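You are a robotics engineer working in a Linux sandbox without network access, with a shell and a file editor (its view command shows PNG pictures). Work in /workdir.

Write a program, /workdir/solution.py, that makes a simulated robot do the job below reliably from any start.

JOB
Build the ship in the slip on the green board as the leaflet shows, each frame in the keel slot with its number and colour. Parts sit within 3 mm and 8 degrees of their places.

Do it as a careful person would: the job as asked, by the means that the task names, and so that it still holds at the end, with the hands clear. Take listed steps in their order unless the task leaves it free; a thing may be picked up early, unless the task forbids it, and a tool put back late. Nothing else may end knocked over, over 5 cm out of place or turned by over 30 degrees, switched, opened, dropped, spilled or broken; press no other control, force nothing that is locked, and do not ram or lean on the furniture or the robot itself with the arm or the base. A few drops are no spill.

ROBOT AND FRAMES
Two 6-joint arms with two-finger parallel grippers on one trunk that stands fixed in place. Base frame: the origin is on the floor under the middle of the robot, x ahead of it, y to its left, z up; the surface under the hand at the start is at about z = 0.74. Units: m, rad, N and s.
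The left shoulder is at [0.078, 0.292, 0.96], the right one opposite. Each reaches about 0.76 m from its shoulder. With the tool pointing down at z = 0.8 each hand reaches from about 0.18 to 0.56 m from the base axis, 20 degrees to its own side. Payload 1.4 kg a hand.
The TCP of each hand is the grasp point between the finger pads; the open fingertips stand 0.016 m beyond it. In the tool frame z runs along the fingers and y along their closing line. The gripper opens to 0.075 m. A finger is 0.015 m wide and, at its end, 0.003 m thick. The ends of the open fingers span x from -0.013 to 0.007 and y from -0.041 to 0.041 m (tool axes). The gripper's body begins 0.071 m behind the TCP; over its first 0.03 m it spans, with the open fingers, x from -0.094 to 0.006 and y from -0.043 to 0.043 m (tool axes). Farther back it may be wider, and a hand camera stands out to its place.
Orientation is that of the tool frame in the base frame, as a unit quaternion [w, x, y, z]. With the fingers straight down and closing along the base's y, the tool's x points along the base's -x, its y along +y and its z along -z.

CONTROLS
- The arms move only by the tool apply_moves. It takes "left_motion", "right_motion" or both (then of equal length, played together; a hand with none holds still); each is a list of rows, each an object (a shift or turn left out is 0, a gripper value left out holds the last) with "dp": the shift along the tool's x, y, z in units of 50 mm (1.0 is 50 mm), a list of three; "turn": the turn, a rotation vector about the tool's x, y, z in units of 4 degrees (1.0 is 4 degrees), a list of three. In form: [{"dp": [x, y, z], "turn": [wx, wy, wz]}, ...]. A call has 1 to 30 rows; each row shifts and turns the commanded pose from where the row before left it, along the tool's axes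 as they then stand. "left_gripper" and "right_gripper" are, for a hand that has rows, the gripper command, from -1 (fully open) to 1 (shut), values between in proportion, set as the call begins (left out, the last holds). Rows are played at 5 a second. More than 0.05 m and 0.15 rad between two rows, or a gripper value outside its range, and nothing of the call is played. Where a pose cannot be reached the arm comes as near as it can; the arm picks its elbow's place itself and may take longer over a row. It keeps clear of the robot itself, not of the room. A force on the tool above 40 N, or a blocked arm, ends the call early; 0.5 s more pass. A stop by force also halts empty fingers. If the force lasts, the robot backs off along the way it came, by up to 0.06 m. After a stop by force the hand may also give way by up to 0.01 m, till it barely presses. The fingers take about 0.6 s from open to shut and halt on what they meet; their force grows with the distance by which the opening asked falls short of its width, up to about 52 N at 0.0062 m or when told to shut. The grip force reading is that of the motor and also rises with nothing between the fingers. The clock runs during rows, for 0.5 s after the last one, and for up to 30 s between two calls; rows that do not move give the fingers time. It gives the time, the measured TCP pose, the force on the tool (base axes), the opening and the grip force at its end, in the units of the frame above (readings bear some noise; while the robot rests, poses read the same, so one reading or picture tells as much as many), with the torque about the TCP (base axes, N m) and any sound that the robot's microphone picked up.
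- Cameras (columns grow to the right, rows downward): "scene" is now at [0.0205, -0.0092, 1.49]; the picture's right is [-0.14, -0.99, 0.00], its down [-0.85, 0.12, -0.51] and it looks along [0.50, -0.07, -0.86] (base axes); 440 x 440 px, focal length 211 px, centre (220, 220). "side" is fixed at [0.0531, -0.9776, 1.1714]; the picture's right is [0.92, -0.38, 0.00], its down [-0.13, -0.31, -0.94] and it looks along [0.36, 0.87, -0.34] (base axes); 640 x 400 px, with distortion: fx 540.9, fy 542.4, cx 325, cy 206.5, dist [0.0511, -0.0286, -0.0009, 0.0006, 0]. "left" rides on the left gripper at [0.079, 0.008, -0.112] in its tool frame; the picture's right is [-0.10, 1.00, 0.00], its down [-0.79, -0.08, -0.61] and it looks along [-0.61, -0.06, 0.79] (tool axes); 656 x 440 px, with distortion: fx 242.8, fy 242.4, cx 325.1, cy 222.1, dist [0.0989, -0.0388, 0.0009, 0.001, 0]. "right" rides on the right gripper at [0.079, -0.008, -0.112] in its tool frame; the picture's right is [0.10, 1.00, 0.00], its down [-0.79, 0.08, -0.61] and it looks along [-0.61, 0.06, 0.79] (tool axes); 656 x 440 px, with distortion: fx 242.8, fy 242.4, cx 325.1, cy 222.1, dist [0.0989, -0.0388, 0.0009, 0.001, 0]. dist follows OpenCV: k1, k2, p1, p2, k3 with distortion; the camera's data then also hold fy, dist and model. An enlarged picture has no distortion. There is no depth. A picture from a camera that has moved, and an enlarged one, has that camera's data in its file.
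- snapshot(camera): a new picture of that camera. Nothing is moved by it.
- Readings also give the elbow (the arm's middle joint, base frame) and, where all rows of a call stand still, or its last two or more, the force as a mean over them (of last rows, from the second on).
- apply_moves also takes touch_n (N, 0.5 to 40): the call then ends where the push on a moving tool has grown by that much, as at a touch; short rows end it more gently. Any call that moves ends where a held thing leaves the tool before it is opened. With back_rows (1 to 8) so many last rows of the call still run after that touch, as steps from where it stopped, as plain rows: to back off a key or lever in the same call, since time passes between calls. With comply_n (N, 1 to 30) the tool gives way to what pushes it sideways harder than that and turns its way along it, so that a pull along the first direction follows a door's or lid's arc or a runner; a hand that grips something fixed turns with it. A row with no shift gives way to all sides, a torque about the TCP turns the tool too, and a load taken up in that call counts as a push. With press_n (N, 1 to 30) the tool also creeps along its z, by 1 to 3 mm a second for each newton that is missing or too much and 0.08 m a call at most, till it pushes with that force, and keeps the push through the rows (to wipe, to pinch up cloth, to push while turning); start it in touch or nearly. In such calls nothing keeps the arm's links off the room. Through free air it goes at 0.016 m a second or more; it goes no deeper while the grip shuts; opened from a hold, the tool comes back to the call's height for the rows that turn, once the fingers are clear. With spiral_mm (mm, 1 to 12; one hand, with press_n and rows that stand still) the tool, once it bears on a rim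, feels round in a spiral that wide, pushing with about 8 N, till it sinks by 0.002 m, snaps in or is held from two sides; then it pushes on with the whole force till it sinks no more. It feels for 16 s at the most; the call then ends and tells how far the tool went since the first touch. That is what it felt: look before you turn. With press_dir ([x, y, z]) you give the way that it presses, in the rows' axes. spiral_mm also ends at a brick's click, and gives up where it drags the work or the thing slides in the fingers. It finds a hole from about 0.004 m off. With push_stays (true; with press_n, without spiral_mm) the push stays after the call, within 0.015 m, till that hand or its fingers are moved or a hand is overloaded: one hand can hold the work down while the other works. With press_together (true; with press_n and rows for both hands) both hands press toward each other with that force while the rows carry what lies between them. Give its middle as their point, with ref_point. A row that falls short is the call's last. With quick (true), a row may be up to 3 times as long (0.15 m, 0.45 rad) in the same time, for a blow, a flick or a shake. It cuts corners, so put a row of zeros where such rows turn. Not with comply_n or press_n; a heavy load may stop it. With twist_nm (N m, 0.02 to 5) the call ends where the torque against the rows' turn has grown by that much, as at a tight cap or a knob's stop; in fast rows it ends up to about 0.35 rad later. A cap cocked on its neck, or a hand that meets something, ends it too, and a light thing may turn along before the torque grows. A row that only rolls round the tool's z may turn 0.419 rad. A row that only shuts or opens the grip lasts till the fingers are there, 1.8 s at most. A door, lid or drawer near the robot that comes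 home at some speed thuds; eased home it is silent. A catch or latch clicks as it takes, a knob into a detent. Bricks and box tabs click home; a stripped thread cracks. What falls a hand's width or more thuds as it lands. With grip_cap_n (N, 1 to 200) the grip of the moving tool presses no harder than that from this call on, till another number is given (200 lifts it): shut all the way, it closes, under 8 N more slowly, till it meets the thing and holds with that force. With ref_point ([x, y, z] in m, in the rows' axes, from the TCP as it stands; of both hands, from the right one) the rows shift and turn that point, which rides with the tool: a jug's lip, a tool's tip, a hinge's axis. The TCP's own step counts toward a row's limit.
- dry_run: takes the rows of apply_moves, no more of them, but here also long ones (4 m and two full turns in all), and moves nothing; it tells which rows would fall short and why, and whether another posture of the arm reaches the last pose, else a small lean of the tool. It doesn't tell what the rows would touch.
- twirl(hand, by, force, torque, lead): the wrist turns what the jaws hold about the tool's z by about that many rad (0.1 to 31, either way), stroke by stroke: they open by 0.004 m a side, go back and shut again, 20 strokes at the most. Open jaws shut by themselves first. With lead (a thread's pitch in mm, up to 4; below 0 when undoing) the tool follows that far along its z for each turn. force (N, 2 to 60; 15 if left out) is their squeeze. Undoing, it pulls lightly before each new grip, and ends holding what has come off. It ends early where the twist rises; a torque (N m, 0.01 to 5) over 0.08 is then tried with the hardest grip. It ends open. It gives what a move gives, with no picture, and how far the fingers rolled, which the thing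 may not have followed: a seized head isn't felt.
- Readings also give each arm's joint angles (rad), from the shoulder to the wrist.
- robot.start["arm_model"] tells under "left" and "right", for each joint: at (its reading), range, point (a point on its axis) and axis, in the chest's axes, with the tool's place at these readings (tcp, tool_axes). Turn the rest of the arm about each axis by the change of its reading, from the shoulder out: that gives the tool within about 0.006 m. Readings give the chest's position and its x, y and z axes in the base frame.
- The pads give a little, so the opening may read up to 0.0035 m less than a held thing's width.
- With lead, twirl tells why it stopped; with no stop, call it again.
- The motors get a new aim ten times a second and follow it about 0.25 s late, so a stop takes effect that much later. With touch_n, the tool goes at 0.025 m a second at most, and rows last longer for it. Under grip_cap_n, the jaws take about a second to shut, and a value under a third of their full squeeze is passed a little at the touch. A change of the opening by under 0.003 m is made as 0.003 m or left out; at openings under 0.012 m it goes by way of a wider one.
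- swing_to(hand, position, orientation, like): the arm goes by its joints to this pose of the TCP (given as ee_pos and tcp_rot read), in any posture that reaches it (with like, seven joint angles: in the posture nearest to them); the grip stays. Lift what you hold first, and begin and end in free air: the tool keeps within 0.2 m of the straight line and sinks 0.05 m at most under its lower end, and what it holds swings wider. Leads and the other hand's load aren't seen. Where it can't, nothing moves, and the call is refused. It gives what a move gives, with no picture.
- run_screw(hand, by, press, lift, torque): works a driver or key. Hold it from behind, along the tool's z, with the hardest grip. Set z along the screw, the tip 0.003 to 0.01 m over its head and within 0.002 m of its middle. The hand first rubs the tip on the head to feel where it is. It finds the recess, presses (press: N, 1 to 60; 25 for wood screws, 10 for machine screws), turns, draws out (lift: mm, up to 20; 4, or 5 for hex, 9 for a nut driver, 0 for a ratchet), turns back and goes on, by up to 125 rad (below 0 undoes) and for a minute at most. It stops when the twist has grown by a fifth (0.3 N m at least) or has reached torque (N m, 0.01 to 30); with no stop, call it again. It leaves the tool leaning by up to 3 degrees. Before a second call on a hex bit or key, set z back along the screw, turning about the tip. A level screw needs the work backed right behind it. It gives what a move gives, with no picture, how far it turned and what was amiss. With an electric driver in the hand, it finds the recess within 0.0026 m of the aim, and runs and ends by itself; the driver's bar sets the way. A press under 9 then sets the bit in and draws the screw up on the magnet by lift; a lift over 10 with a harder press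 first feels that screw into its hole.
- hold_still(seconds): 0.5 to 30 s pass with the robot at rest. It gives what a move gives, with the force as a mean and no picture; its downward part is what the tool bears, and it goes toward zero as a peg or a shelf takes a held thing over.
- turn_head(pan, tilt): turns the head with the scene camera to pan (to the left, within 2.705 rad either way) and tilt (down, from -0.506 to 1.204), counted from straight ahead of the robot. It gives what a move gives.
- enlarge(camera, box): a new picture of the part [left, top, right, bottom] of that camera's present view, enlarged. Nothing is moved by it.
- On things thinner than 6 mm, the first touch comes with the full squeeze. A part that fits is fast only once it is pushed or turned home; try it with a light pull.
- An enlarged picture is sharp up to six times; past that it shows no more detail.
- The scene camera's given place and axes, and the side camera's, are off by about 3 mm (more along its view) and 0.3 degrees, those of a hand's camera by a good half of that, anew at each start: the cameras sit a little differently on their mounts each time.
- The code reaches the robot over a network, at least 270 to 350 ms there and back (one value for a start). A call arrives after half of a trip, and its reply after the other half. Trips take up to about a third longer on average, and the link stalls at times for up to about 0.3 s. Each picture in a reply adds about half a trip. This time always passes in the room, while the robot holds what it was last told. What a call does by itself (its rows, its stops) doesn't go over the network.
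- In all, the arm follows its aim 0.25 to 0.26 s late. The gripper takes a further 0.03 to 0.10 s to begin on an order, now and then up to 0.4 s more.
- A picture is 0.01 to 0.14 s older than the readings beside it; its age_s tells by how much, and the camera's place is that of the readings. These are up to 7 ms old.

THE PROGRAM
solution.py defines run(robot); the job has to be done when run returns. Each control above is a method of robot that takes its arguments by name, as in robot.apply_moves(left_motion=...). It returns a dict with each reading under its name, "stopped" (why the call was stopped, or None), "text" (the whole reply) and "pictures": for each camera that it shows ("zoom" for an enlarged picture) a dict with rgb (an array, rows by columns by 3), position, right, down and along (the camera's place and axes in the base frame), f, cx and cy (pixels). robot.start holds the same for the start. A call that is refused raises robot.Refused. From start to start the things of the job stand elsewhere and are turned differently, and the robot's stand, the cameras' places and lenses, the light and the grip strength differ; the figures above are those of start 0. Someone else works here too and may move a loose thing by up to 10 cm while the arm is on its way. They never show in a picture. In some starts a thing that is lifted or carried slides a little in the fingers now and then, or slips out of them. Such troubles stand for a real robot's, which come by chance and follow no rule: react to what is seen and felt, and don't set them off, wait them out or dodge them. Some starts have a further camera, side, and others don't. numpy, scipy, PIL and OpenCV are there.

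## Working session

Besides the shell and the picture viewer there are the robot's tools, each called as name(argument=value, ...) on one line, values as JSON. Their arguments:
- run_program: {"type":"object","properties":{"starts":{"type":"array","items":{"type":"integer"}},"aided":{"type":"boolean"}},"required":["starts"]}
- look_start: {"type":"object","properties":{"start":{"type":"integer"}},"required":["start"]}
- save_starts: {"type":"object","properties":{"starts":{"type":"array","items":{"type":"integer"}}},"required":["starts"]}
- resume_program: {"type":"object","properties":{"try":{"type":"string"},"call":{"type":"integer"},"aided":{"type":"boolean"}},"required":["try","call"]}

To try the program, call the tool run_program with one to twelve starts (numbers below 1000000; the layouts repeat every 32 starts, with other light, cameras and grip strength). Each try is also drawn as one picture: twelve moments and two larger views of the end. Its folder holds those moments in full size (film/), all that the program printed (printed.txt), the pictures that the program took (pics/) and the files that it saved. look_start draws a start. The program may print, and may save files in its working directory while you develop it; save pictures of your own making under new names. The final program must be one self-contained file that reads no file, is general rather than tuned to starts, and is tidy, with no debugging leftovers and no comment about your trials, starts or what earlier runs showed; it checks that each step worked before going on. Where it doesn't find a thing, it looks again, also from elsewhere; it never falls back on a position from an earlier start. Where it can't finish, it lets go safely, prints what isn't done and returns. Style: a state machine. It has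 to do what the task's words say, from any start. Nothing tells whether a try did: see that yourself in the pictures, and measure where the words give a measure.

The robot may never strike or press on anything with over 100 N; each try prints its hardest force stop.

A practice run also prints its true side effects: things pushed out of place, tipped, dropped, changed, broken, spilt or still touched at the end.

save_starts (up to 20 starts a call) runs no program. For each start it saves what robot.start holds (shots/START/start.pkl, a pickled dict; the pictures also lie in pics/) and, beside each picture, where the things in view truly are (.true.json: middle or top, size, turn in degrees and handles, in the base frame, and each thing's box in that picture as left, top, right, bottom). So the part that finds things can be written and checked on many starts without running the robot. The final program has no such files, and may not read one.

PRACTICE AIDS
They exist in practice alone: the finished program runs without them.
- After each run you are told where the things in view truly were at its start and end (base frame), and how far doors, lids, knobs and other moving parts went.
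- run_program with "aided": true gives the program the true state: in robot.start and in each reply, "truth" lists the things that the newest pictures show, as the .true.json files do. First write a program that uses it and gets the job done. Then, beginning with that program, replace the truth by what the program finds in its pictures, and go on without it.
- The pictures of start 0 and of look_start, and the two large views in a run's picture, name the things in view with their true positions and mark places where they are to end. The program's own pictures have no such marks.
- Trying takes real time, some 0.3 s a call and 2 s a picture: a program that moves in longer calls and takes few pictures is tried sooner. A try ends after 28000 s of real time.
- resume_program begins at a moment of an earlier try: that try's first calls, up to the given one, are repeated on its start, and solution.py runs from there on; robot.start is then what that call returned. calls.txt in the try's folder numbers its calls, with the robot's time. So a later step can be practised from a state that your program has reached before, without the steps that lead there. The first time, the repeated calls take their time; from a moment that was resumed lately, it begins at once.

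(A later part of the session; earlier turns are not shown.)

run_program(starts=[107,162,96,97,100,102,103,110,112,114,119,121])

```text
start 107: the program ran to its end; ended at 2084 s after 889 calls; force stops 0; side effects: none; picture: runs/041_start107/film.png
truly, at the start (base frame, m): plywood keel middle [0.38, -0.096, 0.783], turned -90.0 degrees; number one frame middle [0.42, 0.269, 0.773], turned -90.0 degrees; number two frame middle [0.56, 0.223, 0.773], turned -90.0 degrees; number three frame middle [0.42, 0.177, 0.773], turned -90.0 degrees; number four frame middle [0.56, 0.315, 0.773], turned -90.0 degrees; number five frame middle [0.42, 0.315, 0.773], turned -90.0 degrees; number six frame middle [0.56, 0.177, 0.773], turned -90.0 degrees; number seven frame middle [0.42, 0.223, 0.773], turned -90.0 degrees; number eight frame middle [0.56, 0.269, 0.773], turned -90.0 degrees; number nine frame middle [0.56, 0.131, 0.773], turned -90.0 degrees; aft deck middle [0.617, -0.437, 0.755], turned 64.0 degrees; fore deck middle [0.48, -0.398, 0.755], turned -90.0 degrees; white deckhouse middle [0.337, -0.35, 0.759], turned -136.0 degrees; cargo grating middle [0.39, -0.453, 0.755], turned -15.0 degrees; brass capstan middle [0.302, -0.468, 0.751], turned -106.0 degrees; water cask middle [0.637, -0.07, 0.755], turned 61.0 degrees
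truly, at the end (base frame, m): plywood keel middle [0.52, -0.101, 0.797], turned -90.0 degrees; number one frame middle [0.52, 0.034, 0.803], turned -90.0 degrees; number two frame middle [0.52, 0.004, 0.803], turned -90.0 degrees; number three frame middle [0.52, -0.026, 0.803], turned -90.0 degrees; number four frame middle [0.52, -0.056, 0.803], turned -90.0 degrees; number five frame middle [0.52, -0.086, 0.803], turned -89.0 degrees; number six frame middle [0.52, -0.116, 0.803], turned -90.0 degrees; number seven frame middle [0.52, -0.146, 0.803], turned -90.0 degrees; number eight frame middle [0.52, -0.176, 0.803], turned -90.0 degrees; number nine frame middle [0.52, -0.206, 0.803], turned -90.0 degrees; aft deck middle [0.52, -0.006, 0.831], turned -90.0 degrees; fore deck middle [0.52, -0.162, 0.831], turned -90.0 degrees; white deckhouse middle [0.52, 0.0, 0.839], turned -90.0 degrees; cargo grating middle [0.52, -0.132, 0.835], turned 180.0 degrees; brass capstan middle [0.52, -0.198, 0.836], turned -57.0 degrees; water cask middle [0.496, -0.06, 0.835], turned 44.0 degrees
inspect: the fore mast leans by 7.6 mm
inspect: the aft mast leans by 4.9 mm
inspect: the fore mast leans by 6.8 mm
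inspect: the aft mast leans by 3.4 mm
The ship is built.

start 162: the program ran to its end; ended at 1572 s after 682 calls; force stops 0; side effects: none; picture: runs/041_start162/film.png
truly, at the start (base frame, m): plywood keel middle [0.38, -0.096, 0.783], turned -90.0 degrees; number one frame middle [0.42, 0.269, 0.773], turned -90.0 degrees; number two frame middle [0.56, 0.223, 0.773], turned -90.0 degrees; number three frame middle [0.42, 0.177, 0.773], turned -90.0 degrees; number four frame middle [0.56, 0.315, 0.773], turned -90.0 degrees; number five frame middle [0.42, 0.315, 0.773], turned -90.0 degrees; number six frame middle [0.56, 0.177, 0.773], turned -90.0 degrees; number seven frame middle [0.42, 0.223, 0.773], turned -90.0 degrees; number eight frame middle [0.56, 0.269, 0.773], turned -90.0 degrees; number nine frame middle [0.56, 0.131, 0.773], turned -90.0 degrees; aft deck middle [0.612, -0.388, 0.755], turned -88.0 degrees; fore deck middle [0.422, -0.369, 0.755], turned -16.0 degrees; white deckhouse middle [0.429, -0.138, 0.759], turned -124.0 degrees; cargo grating middle [0.429, -0.266, 0.755], turned -62.0 degrees; brass capstan middle [0.398, -0.501, 0.756], turned -179.0 degrees; water cask middle [0.631, -0.152, 0.755], turned 68.0 degrees
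truly, at the end (base frame, m): plywood keel middle [0.52, -0.102, 0.797], turned -90.0 degrees; number one frame middle [0.52, 0.034, 0.803], turned -90.0 degrees; number two frame middle [0.52, 0.004, 0.803], turned -90.0 degrees; number three frame middle [0.52, -0.026, 0.803], turned -90.0 degrees; number four frame middle [0.52, -0.056, 0.803], turned -90.0 degrees; number five frame middle [0.52, -0.086, 0.803], turned -91.0 degrees; number six frame middle [0.52, -0.116, 0.803], turned -90.0 degrees; number seven frame middle [0.52, -0.146, 0.803], turned -90.0 degrees; number eight frame middle [0.52, -0.175, 0.803], turned -90.0 degrees; number nine frame middle [0.52, -0.206, 0.803], turned -90.0 degrees; aft deck middle [0.52, -0.007, 0.831], turned -90.0 degrees; fore deck middle [0.52, -0.162, 0.831], turned -90.0 degrees; white deckhouse middle [0.521, 0.0, 0.839], turned -90.0 degrees; cargo grating middle [0.52, -0.131, 0.835], turned -90.0 degrees; brass capstan middle [0.52, -0.198, 0.836], turned 128.0 degrees; water cask middle [0.545, -0.06, 0.835], turned -42.0 degrees
The ship is built.

start 96: the program ran to its end; ended at 1592 s after 690 calls; force stops 0; side effects: none; picture: runs/041_start96/film.png
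truly, at the start (base frame, m): plywood keel middle [0.33, -0.096, 0.783], turned -90.0 degrees; number one frame middle [0.37, 0.269, 0.773], turned -90.0 degrees; number two frame middle [0.51, 0.223, 0.773], turned -90.0 degrees; number three frame middle [0.37, 0.177, 0.773], turned -90.0 degrees; number four frame middle [0.51, 0.315, 0.773], turned -90.0 degrees; number five frame middle [0.37, 0.315, 0.773], turned -90.0 degrees; number six frame middle [0.51, 0.177, 0.773], turned -90.0 degrees; number seven frame middle [0.37, 0.223, 0.773], turned -90.0 degrees; number eight frame middle [0.51, 0.269, 0.773], turned -90.0 degrees; number nine frame middle [0.51, 0.131, 0.773], turned -90.0 degrees; aft deck middle [0.57, -0.399, 0.755], turned 16.0 degrees; fore deck middle [0.43, -0.398, 0.755], turned -90.0 degrees; white deckhouse middle [0.275, -0.192, 0.759], turned -112.0 degrees; cargo grating middle [0.391, -0.271, 0.755], turned 133.0 degrees; brass capstan middle [0.452, -0.504, 0.756], turned -150.0 degrees; water cask middle [0.4, 0.13, 0.755], turned 150.0 degrees
truly, at the end (base frame, m): plywood keel middle [0.47, -0.101, 0.797], turned -90.0 degrees; number one frame middle [0.471, 0.035, 0.803], turned -90.0 degrees; number two frame middle [0.471, 0.005, 0.803], turned -90.0 degrees; number three frame middle [0.471, -0.025, 0.803], turned -90.0 degrees; number four frame middle [0.471, -0.055, 0.803], turned -90.0 degrees; number five frame middle [0.471, -0.085, 0.803], turned -90.0 degrees; number six frame middle [0.471, -0.115, 0.803], turned -90.0 degrees; number seven frame middle [0.471, -0.145, 0.803], turned -90.0 degrees; number eight frame middle [0.471, -0.175, 0.803], turned -90.0 degrees; number nine frame middle [0.47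, -0.205, 0.803], turned -90.0 degrees; aft deck middle [0.471, -0.006, 0.831], turned -90.0 degrees; fore deck middle [0.471, -0.161, 0.831], turned -90.0 degrees; white deckhouse middle [0.471, 0.001, 0.839], turned -90.0 degrees; cargo grating middle [0.471, -0.131, 0.835], turned 90.0 degrees; brass capstan middle [0.471, -0.197, 0.836], turned -47.0 degrees; water cask middle [0.496, -0.059, 0.835], turned 93.0 degrees
inspect: the fore mast leans by 4.6 mm
The ship is built.

start 97: the program ran to its end; ended at 2352 s after 1008 calls; force stops 0; side effects: none; picture: runs/041_start97/film.png
truly, at the start (base frame, m): plywood keel middle [0.38, -0.046, 0.783], turned -90.0 degrees; number one frame middle [0.42, 0.319, 0.773], turned -90.0 degrees; number two frame middle [0.56, 0.273, 0.773], turned -90.0 degrees; number three frame middle [0.42, 0.227, 0.773], turned -90.0 degrees; number four frame middle [0.56, 0.365, 0.773], turned -90.0 degrees; number five frame middle [0.42, 0.365, 0.773], turned -90.0 degrees; number six frame middle [0.56, 0.227, 0.773], turned -90.0 degrees; number seven frame middle [0.42, 0.273, 0.773], turned -90.0 degrees; number eight frame middle [0.56, 0.319, 0.773], turned -90.0 degrees; number nine frame middle [0.56, 0.181, 0.773], turned -90.0 degrees; aft deck middle [0.648, -0.352, 0.755], turned -29.0 degrees; fore deck middle [0.48, -0.348, 0.755], turned -90.0 degrees; white deckhouse middle [0.401, -0.276, 0.759], turned -112.0 degrees; cargo grating middle [0.307, -0.467, 0.754], turned 12.0 degrees; brass capstan middle [0.41, -0.442, 0.756], turned 111.0 degrees; water cask middle [0.35, -0.181, 0.755], turned -113.0 degrees
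truly, at the end (base frame, m): plywood keel middle [0.52, -0.051, 0.797], turned -90.0 degrees; number one frame middle [0.52, 0.085, 0.803], turned -90.0 degrees; number two frame middle [0.52, 0.055, 0.803], turned -90.0 degrees; number three frame middle [0.52, 0.025, 0.803], turned -90.0 degrees; number four frame middle [0.52, -0.005, 0.803], turned -90.0 degrees; number five frame middle [0.52, -0.035, 0.803], turned -90.0 degrees; number six frame middle [0.521, -0.065, 0.803], turned -90.0 degrees; number seven frame middle [0.521, -0.095, 0.803], turned -90.0 degrees; number eight frame middle [0.521, -0.125, 0.803], turned -88.0 degrees; number nine frame middle [0.521, -0.155, 0.803], turned -90.0 degrees; aft deck middle [0.521, 0.044, 0.831], turned -90.0 degrees; fore deck middle [0.521, -0.111, 0.831], turned -90.0 degrees; white deckhouse middle [0.521, 0.051, 0.839], turned -90.0 degrees; cargo grating middle [0.521, -0.081, 0.835], turned 0.0 degrees; brass capstan middle [0.521, -0.147, 0.836], turned 93.0 degrees; water cask middle [0.546, -0.009, 0.835], turned -7.0 degrees
inspect: the fore mast leans by 7.8 mm
inspect: the aft mast leans by 4.7 mm
inspect: the fore mast leans by 3.1 mm
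inspect: the aft mast leans by 4.2 mm
inspect: the fore mast leans by 3.4 mm
inspect: the aft mast leans by 4.0 mm
inspect: the fore mast leans by 2.9 mm
inspect: the aft mast leans by 3.9 mm
inspect: the fore mast leans by 4.0 mm
inspect: the aft mast leans by 4.5 mm
inspect: the aft mast leans by 3.4 mm
inspect: the fore mast leans by 4.5 mm
inspect: the aft mast leans by 4.5 mm
check: the aft mast sits 4.3 mm and 2.7 degrees off
inspect: the fore mast leans by 3.9 mm
inspect: the aft mast leans by 4.9 mm
check: the aft mast sits 4.1 mm and 2.9 degrees off
The ship is built.

start 100: the program ran to its end; ended at 1550 s after 677 calls; force stops 0; side effects: none; picture: runs/041_start100/film.png
truly, at the start (base frame, m): plywood keel middle [0.33, -0.146, 0.783], turned -90.0 degrees; number one frame middle [0.37, 0.219, 0.773], turned -90.0 degrees; number two frame middle [0.51, 0.173, 0.773], turned -90.0 degrees; number three frame middle [0.37, 0.127, 0.773], turned -90.0 degrees; number four frame middle [0.51, 0.265, 0.773], turned -90.0 degrees; number five frame middle [0.37, 0.265, 0.773], turned -90.0 degrees; number six frame middle [0.51, 0.127, 0.773], turned -90.0 degrees; number seven frame middle [0.37, 0.173, 0.773], turned -90.0 degrees; number eight frame middle [0.51, 0.219, 0.773], turned -90.0 degrees; number nine frame middle [0.51, 0.081, 0.773], turned -90.0 degrees; aft deck middle [0.605, -0.456, 0.754], turned 63.0 degrees; fore deck middle [0.39, -0.584, 0.754], turned -83.0 degrees; white deckhouse middle [0.377, -0.218, 0.759], turned -125.0 degrees; cargo grating middle [0.296, -0.262, 0.755], turned -102.0 degrees; brass capstan middle [0.331, -0.382, 0.756], turned 162.0 degrees; water cask middle [0.575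, -0.209, 0.755], turned 88.0 degrees
truly, at the end (base frame, m): plywood keel middle [0.47, -0.151, 0.797], turned -90.0 degrees; number one frame middle [0.47, -0.016, 0.803], turned -90.0 degrees; number two frame middle [0.47, -0.045, 0.803], turned -90.0 degrees; number three frame middle [0.47, -0.076, 0.803], turned -90.0 degrees; number four frame middle [0.47, -0.105, 0.803], turned -90.0 degrees; number five frame middle [0.47, -0.135, 0.803], turned -90.0 degrees; number six frame middle [0.47, -0.165, 0.803], turned -90.0 degrees; number seven frame middle [0.47, -0.195, 0.803], turned -90.0 degrees; number eight frame middle [0.47, -0.225, 0.803], turned -90.0 degrees; number nine frame middle [0.47, -0.255, 0.803], turned -90.0 degrees; aft deck middle [0.47, -0.057, 0.831], turned -90.0 degrees; fore deck middle [0.47, -0.212, 0.831], turned -90.0 degrees; white deckhouse middle [0.47, -0.05, 0.839], turned -90.0 degrees; cargo grating middle [0.47, -0.182, 0.835], turned 180.0 degrees; brass capstan middle [0.47, -0.248, 0.836], turned -14.0 degrees; water cask middle [0.495, -0.11, 0.835], turned 102.0 degrees
inspect: the aft mast leans by 5.4 mm
check: the aft mast sits 5.5 mm and 4.6 degrees off
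The ship is built.

start 102: the program ran to its end; ended at 1452 s after 648 calls; force stops 0; side effects: none; picture: runs/041_start102/film.png
truly, at the start (base frame, m): plywood keel middle [0.33, -0.046, 0.783], turned -90.0 degrees; number one frame middle [0.37, 0.319, 0.773], turned -90.0 degrees; number two frame middle [0.51, 0.273, 0.773], turned -90.0 degrees; number three frame middle [0.37, 0.227, 0.773], turned -90.0 degrees; number four frame middle [0.51, 0.365, 0.773], turned -90.0 degrees; number five frame middle [0.37, 0.365, 0.773], turned -90.0 degrees; number six frame middle [0.51, 0.227, 0.773], turned -90.0 degrees; number seven frame middle [0.37, 0.273, 0.773], turned -90.0 degrees; number eight frame middle [0.51, 0.319, 0.773], turned -90.0 degrees; number nine frame middle [0.51, 0.181, 0.773], turned -90.0 degrees; aft deck middle [0.591, -0.364, 0.755], turned -35.0 degrees; fore deck middle [0.43, -0.348, 0.755], turned -90.0 degrees; white deckhouse middle [0.271, -0.181, 0.759], turned -96.0 degrees; cargo grating middle [0.267, -0.325, 0.755], turned 175.0 degrees; brass capstan middle [0.372, -0.206, 0.756], turned 124.0 degrees; water cask middle [0.56, -0.093, 0.755], turned -118.0 degrees
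truly, at the end (base frame, m): plywood keel middle [0.47, -0.051, 0.797], turned -90.0 degrees; number one frame middle [0.47, 0.084, 0.803], turned -90.0 degrees; number two frame middle [0.47, 0.054, 0.803], turned -90.0 degrees; number three frame middle [0.47, 0.024, 0.803], turned -90.0 degrees; number four frame middle [0.47, -0.006, 0.803], turned -90.0 degrees; number five frame middle [0.47, -0.036, 0.803], turned -90.0 degrees; number six frame middle [0.47, -0.066, 0.803], turned -90.0 degrees; number seven frame middle [0.47, -0.096, 0.803], turned -90.0 degrees; number eight frame middle [0.47, -0.126, 0.803], turned -90.0 degrees; number nine frame middle [0.47, -0.156, 0.803], turned -90.0 degrees; aft deck middle [0.47, 0.044, 0.831], turned -90.0 degrees; fore deck middle [0.471, -0.112, 0.831], turned -90.0 degrees; white deckhouse middle [0.469, 0.05, 0.839], turned -90.0 degrees; cargo grating middle [0.47, -0.082, 0.835], turned -180.0 degrees; brass capstan middle [0.47, -0.148, 0.836], turned 93.0 degrees; water cask middle [0.494, -0.01, 0.835], turned 13.0 degrees
check: the fore mast sits 3.5 mm and 3.1 degrees off
The ship is built.

start 103: the program ran to its end; ended at 1722 s after 725 calls; force stops 0; side effects: none; picture: runs/041_start103/film.png
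truly, at the start (base frame, m): plywood keel middle [0.23, -0.096, 0.783], turned -90.0 degrees; number one frame middle [0.27, 0.269, 0.773], turned -90.0 degrees; number two frame middle [0.41, 0.223, 0.773], turned -90.0 degrees; number three frame middle [0.27, 0.177, 0.773], turned -90.0 degrees; number four frame middle [0.41, 0.315, 0.773], turned -90.0 degrees; number five frame middle [0.27, 0.315, 0.773], turned -90.0 degrees; number six frame middle [0.41, 0.177, 0.773], turned -90.0 degrees; number seven frame middle [0.27, 0.223, 0.773], turned -90.0 degrees; number eight frame middle [0.41, 0.269, 0.773], turned -90.0 degrees; number nine frame middle [0.41, 0.131, 0.773], turned -90.0 degrees; aft deck middle [0.469, -0.395, 0.755], turned 144.0 degrees; fore deck middle [0.33, -0.398, 0.755], turned -90.0 degrees; white deckhouse middle [0.167, -0.471, 0.759], turned -155.0 degrees; cargo grating middle [0.333, -0.272, 0.755], turned -97.0 degrees; brass capstan middle [0.418, -0.268, 0.756], turned -173.0 degrees; water cask middle [0.315, 0.118, 0.755], turned -32.0 degrees
truly, at the end (base frame, m): plywood keel middle [0.37, -0.101, 0.797], turned -90.0 degrees; number one frame middle [0.37, 0.035, 0.803], turned -90.0 degrees; number two frame middle [0.37, 0.005, 0.803], turned -90.0 degrees; number three frame middle [0.37, -0.025, 0.803], turned -90.0 degrees; number four frame middle [0.37, -0.055, 0.803], turned -90.0 degrees; number five frame middle [0.37, -0.086, 0.803], turned -90.0 degrees; number six frame middle [0.37, -0.115, 0.803], turned -90.0 degrees; number seven frame middle [0.37, -0.145, 0.803], turned -90.0 degrees; number eight frame middle [0.37, -0.175, 0.803], turned -90.0 degrees; number nine frame middle [0.37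, -0.205, 0.803], turned -89.0 degrees; aft deck middle [0.37, -0.006, 0.831], turned -90.0 degrees; fore deck middle [0.37, -0.162, 0.831], turned -90.0 degrees; white deckhouse middle [0.37, 0.0, 0.839], turned 90.0 degrees; cargo grating middle [0.37, -0.132, 0.835], turned -90.0 degrees; brass capstan middle [0.412, -0.248, 0.754], turned -169.0 degrees; water cask middle [0.395, -0.06, 0.835], turned -62.0 degrees
approach: there is no clear way for the right arm
grasp: the right arm was stopped: stopped in row 8 (right hand): the held thing left the tool; the commanded pose is now the measured one
choose: no grip brings the capstan to its place
choose: no grip brings the capstan to its place
choose: no grip brings the capstan to its place
choose: no grip brings the capstan to its place
Not done: capstan, aft mast, fore mast

start 110: the program ran to its end; ended at 1619 s after 704 calls; force stops 0; side effects: none; picture: runs/041_start110/film.png
truly, at the start (base frame, m): plywood keel middle [0.38, 0.004, 0.783], turned -90.0 degrees; number one frame middle [0.42, 0.369, 0.773], turned -90.0 degrees; number two frame middle [0.56, 0.323, 0.773], turned -90.0 degrees; number three frame middle [0.42, 0.277, 0.773], turned -90.0 degrees; number four frame middle [0.56, 0.415, 0.773], turned -90.0 degrees; number five frame middle [0.42, 0.415, 0.773], turned -90.0 degrees; number six frame middle [0.56, 0.277, 0.773], turned -90.0 degrees; number seven frame middle [0.42, 0.323, 0.773], turned -90.0 degrees; number eight frame middle [0.56, 0.369, 0.773], turned -90.0 degrees; number nine frame middle [0.56, 0.231, 0.773], turned -90.0 degrees; aft deck middle [0.598, -0.37, 0.755], turned 11.0 degrees; fore deck middle [0.371, -0.406,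 0.755], turned 148.0 degrees; white deckhouse middle [0.328, -0.005, 0.759], turned 148.0 degrees; cargo grating middle [0.336, -0.118, 0.755], turned 42.0 degrees; brass capstan middle [0.412, -0.037, 0.756], turned -38.0 degrees; water cask middle [0.505, 0.208, 0.755], turned 86.0 degrees
truly, at the end (base frame, m): plywood keel middle [0.52, -0.001, 0.797], turned -90.0 degrees; number one frame middle [0.52, 0.135, 0.803], turned -90.0 degrees; number two frame middle [0.52, 0.105, 0.803], turned -90.0 degrees; number three frame middle [0.52, 0.075, 0.803], turned -90.0 degrees; number four frame middle [0.52, 0.045, 0.803], turned -90.0 degrees; number five frame middle [0.52, 0.015, 0.803], turned -90.0 degrees; number six frame middle [0.52, -0.015, 0.803], turned -90.0 degrees; number seven frame middle [0.52, -0.045, 0.803], turned -90.0 degrees; number eight frame middle [0.52, -0.075, 0.803], turned -90.0 degrees; number nine frame middle [0.52, -0.105, 0.803], turned -90.0 degrees; aft deck middle [0.52, 0.094, 0.831], turned -90.0 degrees; fore deck middle [0.521, -0.062, 0.831], turned -90.0 degrees; white deckhouse middle [0.52, 0.101, 0.839], turned -90.0 degrees; cargo grating middle [0.52, -0.031, 0.835], turned 0.0 degrees; brass capstan middle [0.52, -0.097, 0.836], turned 21.0 degrees; water cask middle [0.545, 0.041, 0.835], turned 140.0 degrees
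The ship is built.

start 112: the program ran to its end; ended at 1178 s after 530 calls; force stops 0; side effects: none; picture: runs/041_start112/film.png
truly, at the start (base frame, m): plywood keel middle [0.23, 0.004, 0.783], turned -90.0 degrees; number one frame middle [0.27, 0.369, 0.773], turned -90.0 degrees; number two frame middle [0.41, 0.323, 0.773], turned -90.0 degrees; number three frame middle [0.27, 0.277, 0.773], turned -90.0 degrees; number four frame middle [0.41, 0.415, 0.773], turned -90.0 degrees; number five frame middle [0.27, 0.415, 0.773], turned -90.0 degrees; number six frame middle [0.41, 0.277, 0.773], turned -90.0 degrees; number seven frame middle [0.27, 0.323, 0.773], turned -90.0 degrees; number eight frame middle [0.41, 0.369, 0.773], turned -90.0 degrees; number nine frame middle [0.41, 0.231, 0.773], turned -90.0 degrees; aft deck middle [0.483, -0.357, 0.755], turned 113.0 degrees; fore deck middle [0.313, -0.412, 0.755], turned -93.0 degrees; white deckhouse middle [0.185, -0.179, 0.759], turned -32.0 degrees; cargo grating middle [0.193, -0.038, 0.755], turned -59.0 degrees; brass capstan middle [0.266, -0.137, 0.756], turned -24.0 degrees; water cask middle [0.278, 0.037, 0.755], turned 119.0 degrees
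truly, at the end (base frame, m): plywood keel middle [0.37, -0.001, 0.797], turned -90.0 degrees; number one frame middle [0.37, 0.135, 0.803], turned -90.0 degrees; number two frame middle [0.37, 0.105, 0.803], turned -90.0 degrees; number three frame middle [0.37, 0.075, 0.803], turned -90.0 degrees; number four frame middle [0.37, 0.045, 0.803], turned -90.0 degrees; number five frame middle [0.37, 0.015, 0.803], turned -90.0 degrees; number six frame middle [0.37, -0.015, 0.803], turned -90.0 degrees; number seven frame middle [0.37, -0.045, 0.803], turned -90.0 degrees; number eight frame middle [0.37, -0.075, 0.803], turned -90.0 degrees; number nine frame middle [0.37, -0.105, 0.803], turned -90.0 degrees; aft deck middle [0.37, 0.094, 0.831], turned -90.0 degrees; fore deck middle [0.37, -0.062, 0.831], turned -90.0 degrees; white deckhouse middle [0.192, -0.162, 0.759], turned 0.0 degrees; cargo grating middle [0.193, -0.038, 0.755], turned -59.0 degrees; brass capstan middle [0.266, -0.137, 0.756], turned -24.0 degrees; water cask middle [0.278, 0.037, 0.755], turned 119.0 degrees
Not done: deckhouse, grating, far cask, near cask, capstan, aft mast, fore mast

start 114: the program ran to its end; ended at 1206 s after 528 calls; force stops 0; side effects: none; picture: runs/041_start114/film.png
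truly, at the start (base frame, m): plywood keel middle [0.38, -0.046, 0.783], turned -90.0 degrees; number one frame middle [0.42, 0.319, 0.773], turned -90.0 degrees; number two frame middle [0.56, 0.273, 0.773], turned -90.0 degrees; number three frame middle [0.42, 0.227, 0.773], turned -90.0 degrees; number four frame middle [0.56, 0.365, 0.773], turned -90.0 degrees; number five frame middle [0.42, 0.365, 0.773], turned -90.0 degrees; number six frame middle [0.56, 0.227, 0.773], turned -90.0 degrees; number seven frame middle [0.42, 0.273, 0.773], turned -90.0 degrees; number eight frame middle [0.56, 0.319, 0.773], turned -90.0 degrees; number nine frame middle [0.56, 0.181, 0.773], turned -90.0 degrees; aft deck middle [0.59, -0.377, 0.755], turned -74.0 degrees; fore deck middle [0.41, -0.418, 0.755], turned -31.0 degrees; white deckhouse middle [0.427, 0.017, 0.759], turned -142.0 degrees; cargo grating middle [0.378, -0.317, 0.755], turned 2.0 degrees; brass capstan middle [0.336, -0.136, 0.756], turned -113.0 degrees; water cask middle [0.627, -0.186, 0.755], turned 162.0 degrees
truly, at the end (base frame, m): plywood keel middle [0.52, -0.051, 0.797], turned -90.0 degrees; number one frame middle [0.52, 0.085, 0.803], turned -90.0 degrees; number two frame middle [0.52, 0.055, 0.803], turned -90.0 degrees; number three frame middle [0.52, 0.025, 0.803], turned -90.0 degrees; number four frame middle [0.52, -0.005, 0.803], turned -90.0 degrees; number five frame middle [0.52, -0.035, 0.803], turned -90.0 degrees; number six frame middle [0.52, -0.065, 0.803], turned -90.0 degrees; number seven frame middle [0.52, -0.095, 0.803], turned -90.0 degrees; number eight frame middle [0.52, -0.125, 0.803], turned -90.0 degrees; number nine frame middle [0.52, -0.155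, 0.803], turned -90.0 degrees; aft deck middle [0.52, 0.044, 0.831], turned -90.0 degrees; fore deck middle [0.52, -0.112, 0.831], turned -90.0 degrees; white deckhouse middle [0.521, 0.051, 0.839], turned 90.0 degrees; cargo grating middle [0.52, -0.082, 0.835], turned 0.0 degrees; brass capstan middle [0.336, -0.136, 0.756], turned -113.0 degrees; water cask middle [0.627, -0.186, 0.755], turned 162.0 degrees
choose: no grip brings the near cask to its place
choose: no grip brings the near cask to its place
choose: no grip brings the near cask to its place
choose: no grip brings the near cask to its place
choose: no grip brings the near cask to its place
choose: no grip brings the near cask to its place
choose: no grip brings the near cask to its place
Not done: near cask, capstan, aft mast, fore mast

start 119: the program ran to its end; ended at 2185 s after 831 calls; force stops 0; side effects: none; picture: runs/041_start119/film.png
truly, at the start (base frame, m): plywood keel middle [0.33, 0.004, 0.783], turned -90.0 degrees; number one frame middle [0.37, 0.369, 0.773], turned -90.0 degrees; number two frame middle [0.51, 0.323, 0.773], turned -90.0 degrees; number three frame middle [0.37, 0.277, 0.773], turned -90.0 degrees; number four frame middle [0.51, 0.415, 0.773], turned -90.0 degrees; number five frame middle [0.37, 0.415, 0.773], turned -90.0 degrees; number six frame middle [0.51, 0.277, 0.773], turned -90.0 degrees; number seven frame middle [0.37, 0.323, 0.773], turned -90.0 degrees; number eight frame middle [0.51, 0.369, 0.773], turned -90.0 degrees; number nine frame middle [0.51, 0.231, 0.773], turned -90.0 degrees; aft deck middle [0.604, -0.336, 0.755], turned -174.0 degrees; fore deck middle [0.448, -0.309, 0.755], turned -90.0 degrees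; white deckhouse middle [0.286, -0.139, 0.759], turned 84.0 degrees; cargo grating middle [0.257, -0.237, 0.754], turned -146.0 degrees; brass capstan middle [0.325, -0.439, 0.748], turned -6.0 degrees; water cask middle [0.421, -0.2, 0.755], turned 157.0 degrees
truly, at the end (base frame, m): plywood keel middle [0.469, -0.001, 0.797], turned -90.0 degrees; number one frame middle [0.469, 0.135, 0.803], turned -90.0 degrees; number two frame middle [0.469, 0.105, 0.803], turned -90.0 degrees; number three frame middle [0.469, 0.075, 0.803], turned -90.0 degrees; number four frame middle [0.469, 0.045, 0.803], turned -90.0 degrees; number five frame middle [0.469, 0.015, 0.803], turned -90.0 degrees; number six frame middle [0.469, -0.015, 0.803], turned -90.0 degrees; number seven frame middle [0.469, -0.045, 0.803], turned -90.0 degrees; number eight frame middle [0.469, -0.075, 0.803], turned -86.0 degrees; number nine frame middle [0.469, -0.105, 0.803], turned -90.0 degrees; aft deck middle [0.468, 0.095, 0.831], turned -90.0 degrees; fore deck middle [0.468, -0.061, 0.831], turned -90.0 degrees; white deckhouse middle [0.467, 0.102, 0.839], turned 90.0 degrees; cargo grating middle [0.467, -0.031, 0.835], turned -180.0 degrees; brass capstan middle [0.468, -0.097, 0.836], turned 168.0 degrees; water cask middle [0.492, 0.041, 0.836], turned -168.0 degrees
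carry: the right arm was stopped: stopped in row 7 (right hand): the held thing left the tool; the commanded pose is now the measured one
Not done: fore mast

start 121: the program ran to its end; ended at 1387 s after 598 calls; force stops 0; side effects: none; picture: runs/041_start121/film.png
truly, at the start (base frame, m): plywood keel middle [0.33, 0.004, 0.783], turned -90.0 degrees; number one frame middle [0.37, 0.369, 0.773], turned -90.0 degrees; number two frame middle [0.51, 0.323, 0.773], turned -90.0 degrees; number three frame middle [0.37, 0.277, 0.773], turned -90.0 degrees; number four frame middle [0.51, 0.415, 0.773], turned -90.0 degrees; number five frame middle [0.37, 0.415, 0.773], turned -90.0 degrees; number six frame middle [0.51, 0.277, 0.773], turned -90.0 degrees; number seven frame middle [0.37, 0.323, 0.773], turned -90.0 degrees; number eight frame middle [0.51, 0.369, 0.773], turned -90.0 degrees; number nine frame middle [0.51, 0.231, 0.773], turned -90.0 degrees; aft deck middle [0.468, -0.263, 0.755], turned 176.0 degrees; fore deck middle [0.419, -0.414, 0.755], turned -68.0 degrees; white deckhouse middle [0.285, -0.349, 0.759], turned -150.0 degrees; cargo grating middle [0.363, -0.101, 0.755], turned 76.0 degrees; brass capstan middle [0.613, -0.258, 0.748], turned 91.0 degrees; water cask middle [0.45, 0.226, 0.755], turned 137.0 degrees
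truly, at the end (base frame, m): plywood keel middle [0.47, -0.001, 0.797], turned -90.0 degrees; number one frame middle [0.47, 0.135, 0.803], turned -90.0 degrees; number two frame middle [0.47, 0.105, 0.803], turned -90.0 degrees; number three frame middle [0.47, 0.075, 0.803], turned -90.0 degrees; number four frame middle [0.47, 0.045, 0.803], turned -90.0 degrees; number five frame middle [0.47, 0.015, 0.803], turned -90.0 degrees; number six frame middle [0.47, -0.015, 0.803], turned -90.0 degrees; number seven frame middle [0.47, -0.045, 0.803], turned -90.0 degrees; number eight frame middle [0.47, -0.075, 0.803], turned -90.0 degrees; number nine frame middle [0.47, -0.105, 0.803], turned -90.0 degrees; aft deck middle [0.47, 0.094, 0.831], turned -90.0 degrees; fore deck middle [0.47, -0.062, 0.831], turned -90.0 degrees; white deckhouse middle [0.471, 0.101, 0.839], turned -90.0 degrees; cargo grating middle [0.47, -0.032, 0.835], turned 0.0 degrees; brass capstan middle [0.47, -0.098, 0.836], turned 123.0 degrees; water cask middle [0.445, 0.041, 0.835], turned 36.0 degrees
The ship is built.
```

```bash
cd /workdir; wc -l src/*.py; for s in 103 112 114 119; do echo "== $s"; cat runs/041_start$s/printed.txt | head -40; done
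```

```text
     7 src/00_doc.py
   109 src/10_base.py
   149 src/20_shape.py
   319 src/30_kit.py
   340 src/40_vision.py
   265 src/50_arm.py
   113 src/55_room.py
   122 src/60_find.py
   164 src/65_bench.py
   177 src/70_plan.py
   494 src/80_build.py
  2259 total
== 103
approach: there is no clear way for the right arm
grasp: the right arm was stopped: stopped in row 8 (right hand): the held thing left the tool; the commanded pose is now the measured one
choose: no grip brings the capstan to its place
choose: no grip brings the capstan to its place
choose: no grip brings the capstan to its place
choose: no grip brings the capstan to its place
Not done: capstan, aft mast, fore mast
== 112
Not done: deckhouse, grating, far cask, near cask, capstan, aft mast, fore mast
== 114
choose: no grip brings the near cask to its place
choose: no grip brings the near cask to its place
choose: no grip brings the near cask to its place
choose: no grip brings the near cask to its place
choose: no grip brings the near cask to its place
choose: no grip brings the near cask to its place
choose: no grip brings the near cask to its place
Not done: near cask, capstan, aft mast, fore mast
== 119
carry: the right arm was stopped: stopped in row 7 (right hand): the held thing left the tool; the commanded pose is now the measured one
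Not done: fore mast
```

```bash
cd /workdir; cat src/70_plan.py
```

```text
# ----------------------------------------------------------------------------- grips and places

Place = namedtuple("Place", "host local gates caught")  # a pose on a host, and the way down to it, as for a Kind
Plan = namedtuple("Plan", "cost arm grip width rest place")
BOARD_WAY, STAND_WAY = ([(6, 6), HOME], 4), ([(15, 15), (5, 5), HOME], 7)
SPARE = 0.010                                           # the fingers open this much wider than the part
REGRIP = 9                                              # the cost of putting a part down on its way
BLIND = 20                                              # the cost of something between the camera and the pads
TIGHTNESS = [-1, 0, 1, 2, 3, 5, 8, 12], [np.inf, np.inf, 9, 5, 2.5, 1, 0.3, 0]


def seat_of(part):
    return Place(part.host, part.seat, part.kind.gates, part.kind.caught)


def tightness(room):
    return np.array(TIGHTNESS[1] + [0])[np.searchsorted(TIGHTNESS[0], room)]


def tool_costs(arm, stages, skin, relief):
    """How bad it is for the arm to take up, one after another, the tool poses in each column of `stages`."""
    which, seeds, sums = np.flatnonzero(stages[0][:, 2, 2] < -0.3), None, 0
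    costs = np.full(len(stages[0]), np.inf)
    for tools in stages:
        if len(which):
            q, reached = arm.linkage.solve(tools[which], seeds)
            sums = sums + np.where(reached, strain(arm.linkage, q) / 2, np.inf)
            which, seeds, sums = which[sums < np.inf], q[sums < np.inf], sums[sums < np.inf]
        if len(which):
            room, gap = room_at(arm, seeds, skin, relief)
            sums += tightness(room) + np.where(gap < 4, np.inf, np.maximum(30 - gap, 0) / 8 + np.maximum(10 - gap, 0))
    sight = np.linspace(PAD, arm.camera.local[:3, 3], 40)[4:]
    costs[which] = sums + BLIND * (relief.clearance(apply(stages[0][which], sight)) < 0)
    return costs


def grip_costs(arms, part, T, relief, wanted, gate=(0, 0)):
    """By arm, twin and grip, how bad the wanted grips are with the part at T and on its way there through a gate."""
    costs = np.full((len(arms), *part.grips.shape[:2]), np.inf)
    for width in np.unique(part.widths[wanted]):
        chosen = wanted & (part.widths == width)
        grips = part.grips[:, chosen].reshape(-1, 4, 4)
        tilted = T @ moving_ends(part.ends(grips), np.outer(np.subtract(gate, gate[0]), (0, 0, MM))) @ grips
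        stages = [T @ grips, aloft(tilted, max(0.04, gate[0] * MM + 0.015))]
        for arm, table in zip(arms, costs):
            table[:, chosen] = tool_costs(arm, stages, arm.skin(width + SPARE), relief).reshape(len(table), -1)
    return costs


def own_costs(arm, part, board):
    """How bad each grip is in itself, and by the room that the part leaves the hand; low grips need it fallen."""
    costs = np.full(len(part.widths), np.inf)
    for rest in {0, part.rest}:
        T = raised(board, 0.2) @ part.rests[rest]
        relief = Relief(board, [Body(part.shape, T)])
        for width in np.unique(part.widths[part.grip_rests == rest]):
            chosen = (part.grip_rests == rest) & (part.widths == width)
            costs[chosen] = tightness(relief.clearance(apply(T @ part.grips[0, chosen], arm.skin(width + SPARE)))) / 2
    return costs + part.dislikes


def free_places(bench, part, rest, relief, near):
    """Yields places where the part can be put down, with their cost: empty stands, then spots near `near`.

    A part that had fallen into this rest may stay so, and a stubby one may be put down aslant, to right itself.
    """
    stands = [(*stand, yaw) for stand in part.kind.stands for yaw in (0, np.pi)[:2 - part.round]]
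    stands += [(*block, yaw) for block in KEEL_BLOCKS for yaw in (-np.pi / 2, np.pi / 2)] * part.is_frame
    for local in standing(np.reshape(stands, (-1, 3)) * (MM, MM, 1)):
        if relief.clearance(apply(raised(bench.board.pose @ local, 0.017), part.skin)) >= 5:
            yield 0, Place(bench.board, local, *STAND_WAY)
    shares = {0: 12 * bool(stands)}                     # shares of the part's fall, with their cost
    if rest:
        shares.update({1: 0} if stands else {1: 0, 0.2: 3})
    rests = dict(zip(shares, part.resting(np.outer(list(shares), part.falls[rest]))))
    spots = np.array(list(itertools.product(np.arange(-0.19, 0.12, 0.015), np.arange(-0.4, 0.4, 0.015))))
    spots = spots[np.argsort(norm(apply(bench.board.pose, np.c_[spots, np.zeros(len(spots))])[:, :2] - near, axis=1))]
    taken = {}
    for spot, yaw, share in itertools.product(spots, np.array([0, 45, -45, 90, -90, 135, -135, 180]) * DEG, shares):
        local = flat_pose(*spot, 0, yaw) @ rests[share]
        if (part.round and yaw and not share) or over_edge(apply(local, part.shape.corners)).max() > -0.003:
            continue
        if all(norm(spot - other) > 0.04 for other in taken.setdefault((yaw, share), [])):
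            if relief.clearance(apply(raised(bench.board.pose @ local, 0.013), part.skin)) >= 12:
                taken[yaw, share].append(spot)
                yield shares[share], Place(bench.board, local, *BOARD_WAY)


def putting_costs(bench, arm, part, places):
    """How bad it is to put a part down at each of these places on the board, as the hand now holds it."""
    tools = raised(bench.board.pose @ np.array([place.local for place in places]) @ inv(part.local), 0.003)
    return tool_costs(arm, [tools, aloft(tools, 0.04)], arm.skin(arm.width + SPARE), bench.relief(but=part))


def resting_place(bench, arm, part, rest):
    """The best place to put down the held part, upright if it can be; None if there is none."""
    free = itertools.islice(free_places(bench, part, rest, bench.relief(but=part), (0.35, 0.15 * arm.side)), 100)
    extras, places = zip(*[(extra + 15 * (1 - place.local[2, 2]), place._replace(local=place.local @ spin))
                           for extra, place in free for spin in part.spins])
    costs = extras + putting_costs(bench, arm, part, places)
    return places[np.argmin(costs)] if costs.min() < np.inf else None


def viewpoint(bench, arms, target):
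    """The arm and the tool's pose from which a hand's camera sees a point, and not as the head does."""
    yaws, leans = np.array(list(itertools.product(range(0, 360, 30), (0, -20, 20, 40)))).T * DEG
    turns, relief, choices = np.array([tool_turn(*angles) for angles in zip(yaws, leans)]), bench.relief(), []
    for arm in arms:
        sight = apply(arm.camera.local, np.outer(np.linspace(0.1, 1, 19), (0, -0.07, 0.25)))
        tools = pose(target, turns) @ pose(-sight[-1])
        costs = tool_costs(arm, [tools], np.vstack([arm.skin(Arm.FULL_OPENING), sight[:-4]]), relief)
        likeness = turns @ unit(sight[-1] - arm.camera.local[:3, 3]) @ unit(target - bench.head.pose[:3, 3])
        costs += 4 * leans ** 2 + 2 * arm.parked + 40 * np.maximum(likeness - 0.75, 0)
        choices.append((costs.min(), arm, tools[np.argmin(costs)]))
    cost, arm, T = min(choices, key=lambda choice: choice[0])
    return (arm, T) if cost < np.inf else (None, None)


def hemmed_in(bench, arms, fetched):
    """A loose part that the growing ship would put out of reach or sight, or one that was fetched and still lies."""
    for part in bench.parts:
        if part.kind.stands or not part.found or part.failures >= 3 or fetched.count(part) >= 4:
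            continue
        if part in fetched:
            if part.rest:
                return part
            continue
        own = own_costs(arms[0], part, bench.board.pose)
        then, now = ((own + grip_costs(arms, part, part.pose, relief, own < np.inf)).min()
                     for relief in (bench.relief_at_turn(part), bench.relief(but=part)))
        if then > now + 4:
            return part
    return None


def make_plan(bench, arms, part, early=False):
    """The arm, the grip and the place for the first move of the cheapest chain that brings the part to its seat.

    If it is early for the part, the chain's last move has to wait for its turn, with the part upright till then.
    """
    relief, own = bench.relief(but=part), own_costs(arms[0], part, bench.board.pose)
    later = bench.relief_at_turn(part) if early else relief
    wanted, seat = own < np.inf, part.final_pose if early else part.host.pose @ part.seat
    pick = own + grip_costs(arms, part, part.pose, relief, wanted) + 0.7 * np.array([[[arm.parked]] for arm in arms])
    for T in part.tried:
        shift, turn = pose_gap(T, part.pose @ part.grips.reshape(-1, 4, 4))
        pick += 6 * np.exp(-(shift / 0.03) ** 2 - (turn / 0.5) ** 2).reshape(pick.shape[1:])
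    places, extras, lasts = [seat_of(part)], [0], [np.inf]
    tables = [grip_costs(arms, part, seat, later, wanted, part.kind.gates[0])]
    best_case = pick.min() + (tables[0] + own).min() + REGRIP + 2
    side = sum(arms[np.argmin(costs.min((1, 2)))].side for costs in (pick, tables[0] + own))
    more = itertools.islice(free_places(bench, part, part.rest, relief, (0.34, 0.12 * side)), 160)
    while True:
        least = np.min(tables, 2)
        moves, onward = np.min(least[:, None] + least + own, (2, 3)), np.r_[0, np.full(len(places) - 1, np.inf)]
        moves[:, 0] = lasts
        for _ in range(3):
            onward[1:] = (np.min(moves + onward, 1) + extras + REGRIP)[1:]
        onward[0] = np.inf if early else 0
        totals = pick.min(1) + least + onward[:, None, None]
        extra, place = next(more, (np.inf, None))
        if totals.min() <= best_case + extra:
            break
        T = bench.board.pose @ place.local
        places.append(place)
        extras.append(extra)
        tables.append(grip_costs(arms, part, T, relief, wanted))
        retaken = grip_costs(arms, part, T, later, wanted & (T[2, 2] > 0.9)) if early else tables[-1]
        lasts.append(np.min(retaken.min(1) + least[0] + own))
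    if totals.min() == np.inf:
        raise Trouble(f"no grip brings the {part.name} to its place")
    goal, hand, index = np.unravel_index(np.argmin(totals), totals.shape)
    taken, put = np.argmin(pick[hand, :, index]), np.argmin(tables[goal][hand, :, index])
    place = places[goal]._replace(local=places[goal].local @ part.spins[put - taken])
    return Plan(totals.min(), arms[hand], part.grips[taken, index], part.widths[index], part.rest, place)
```

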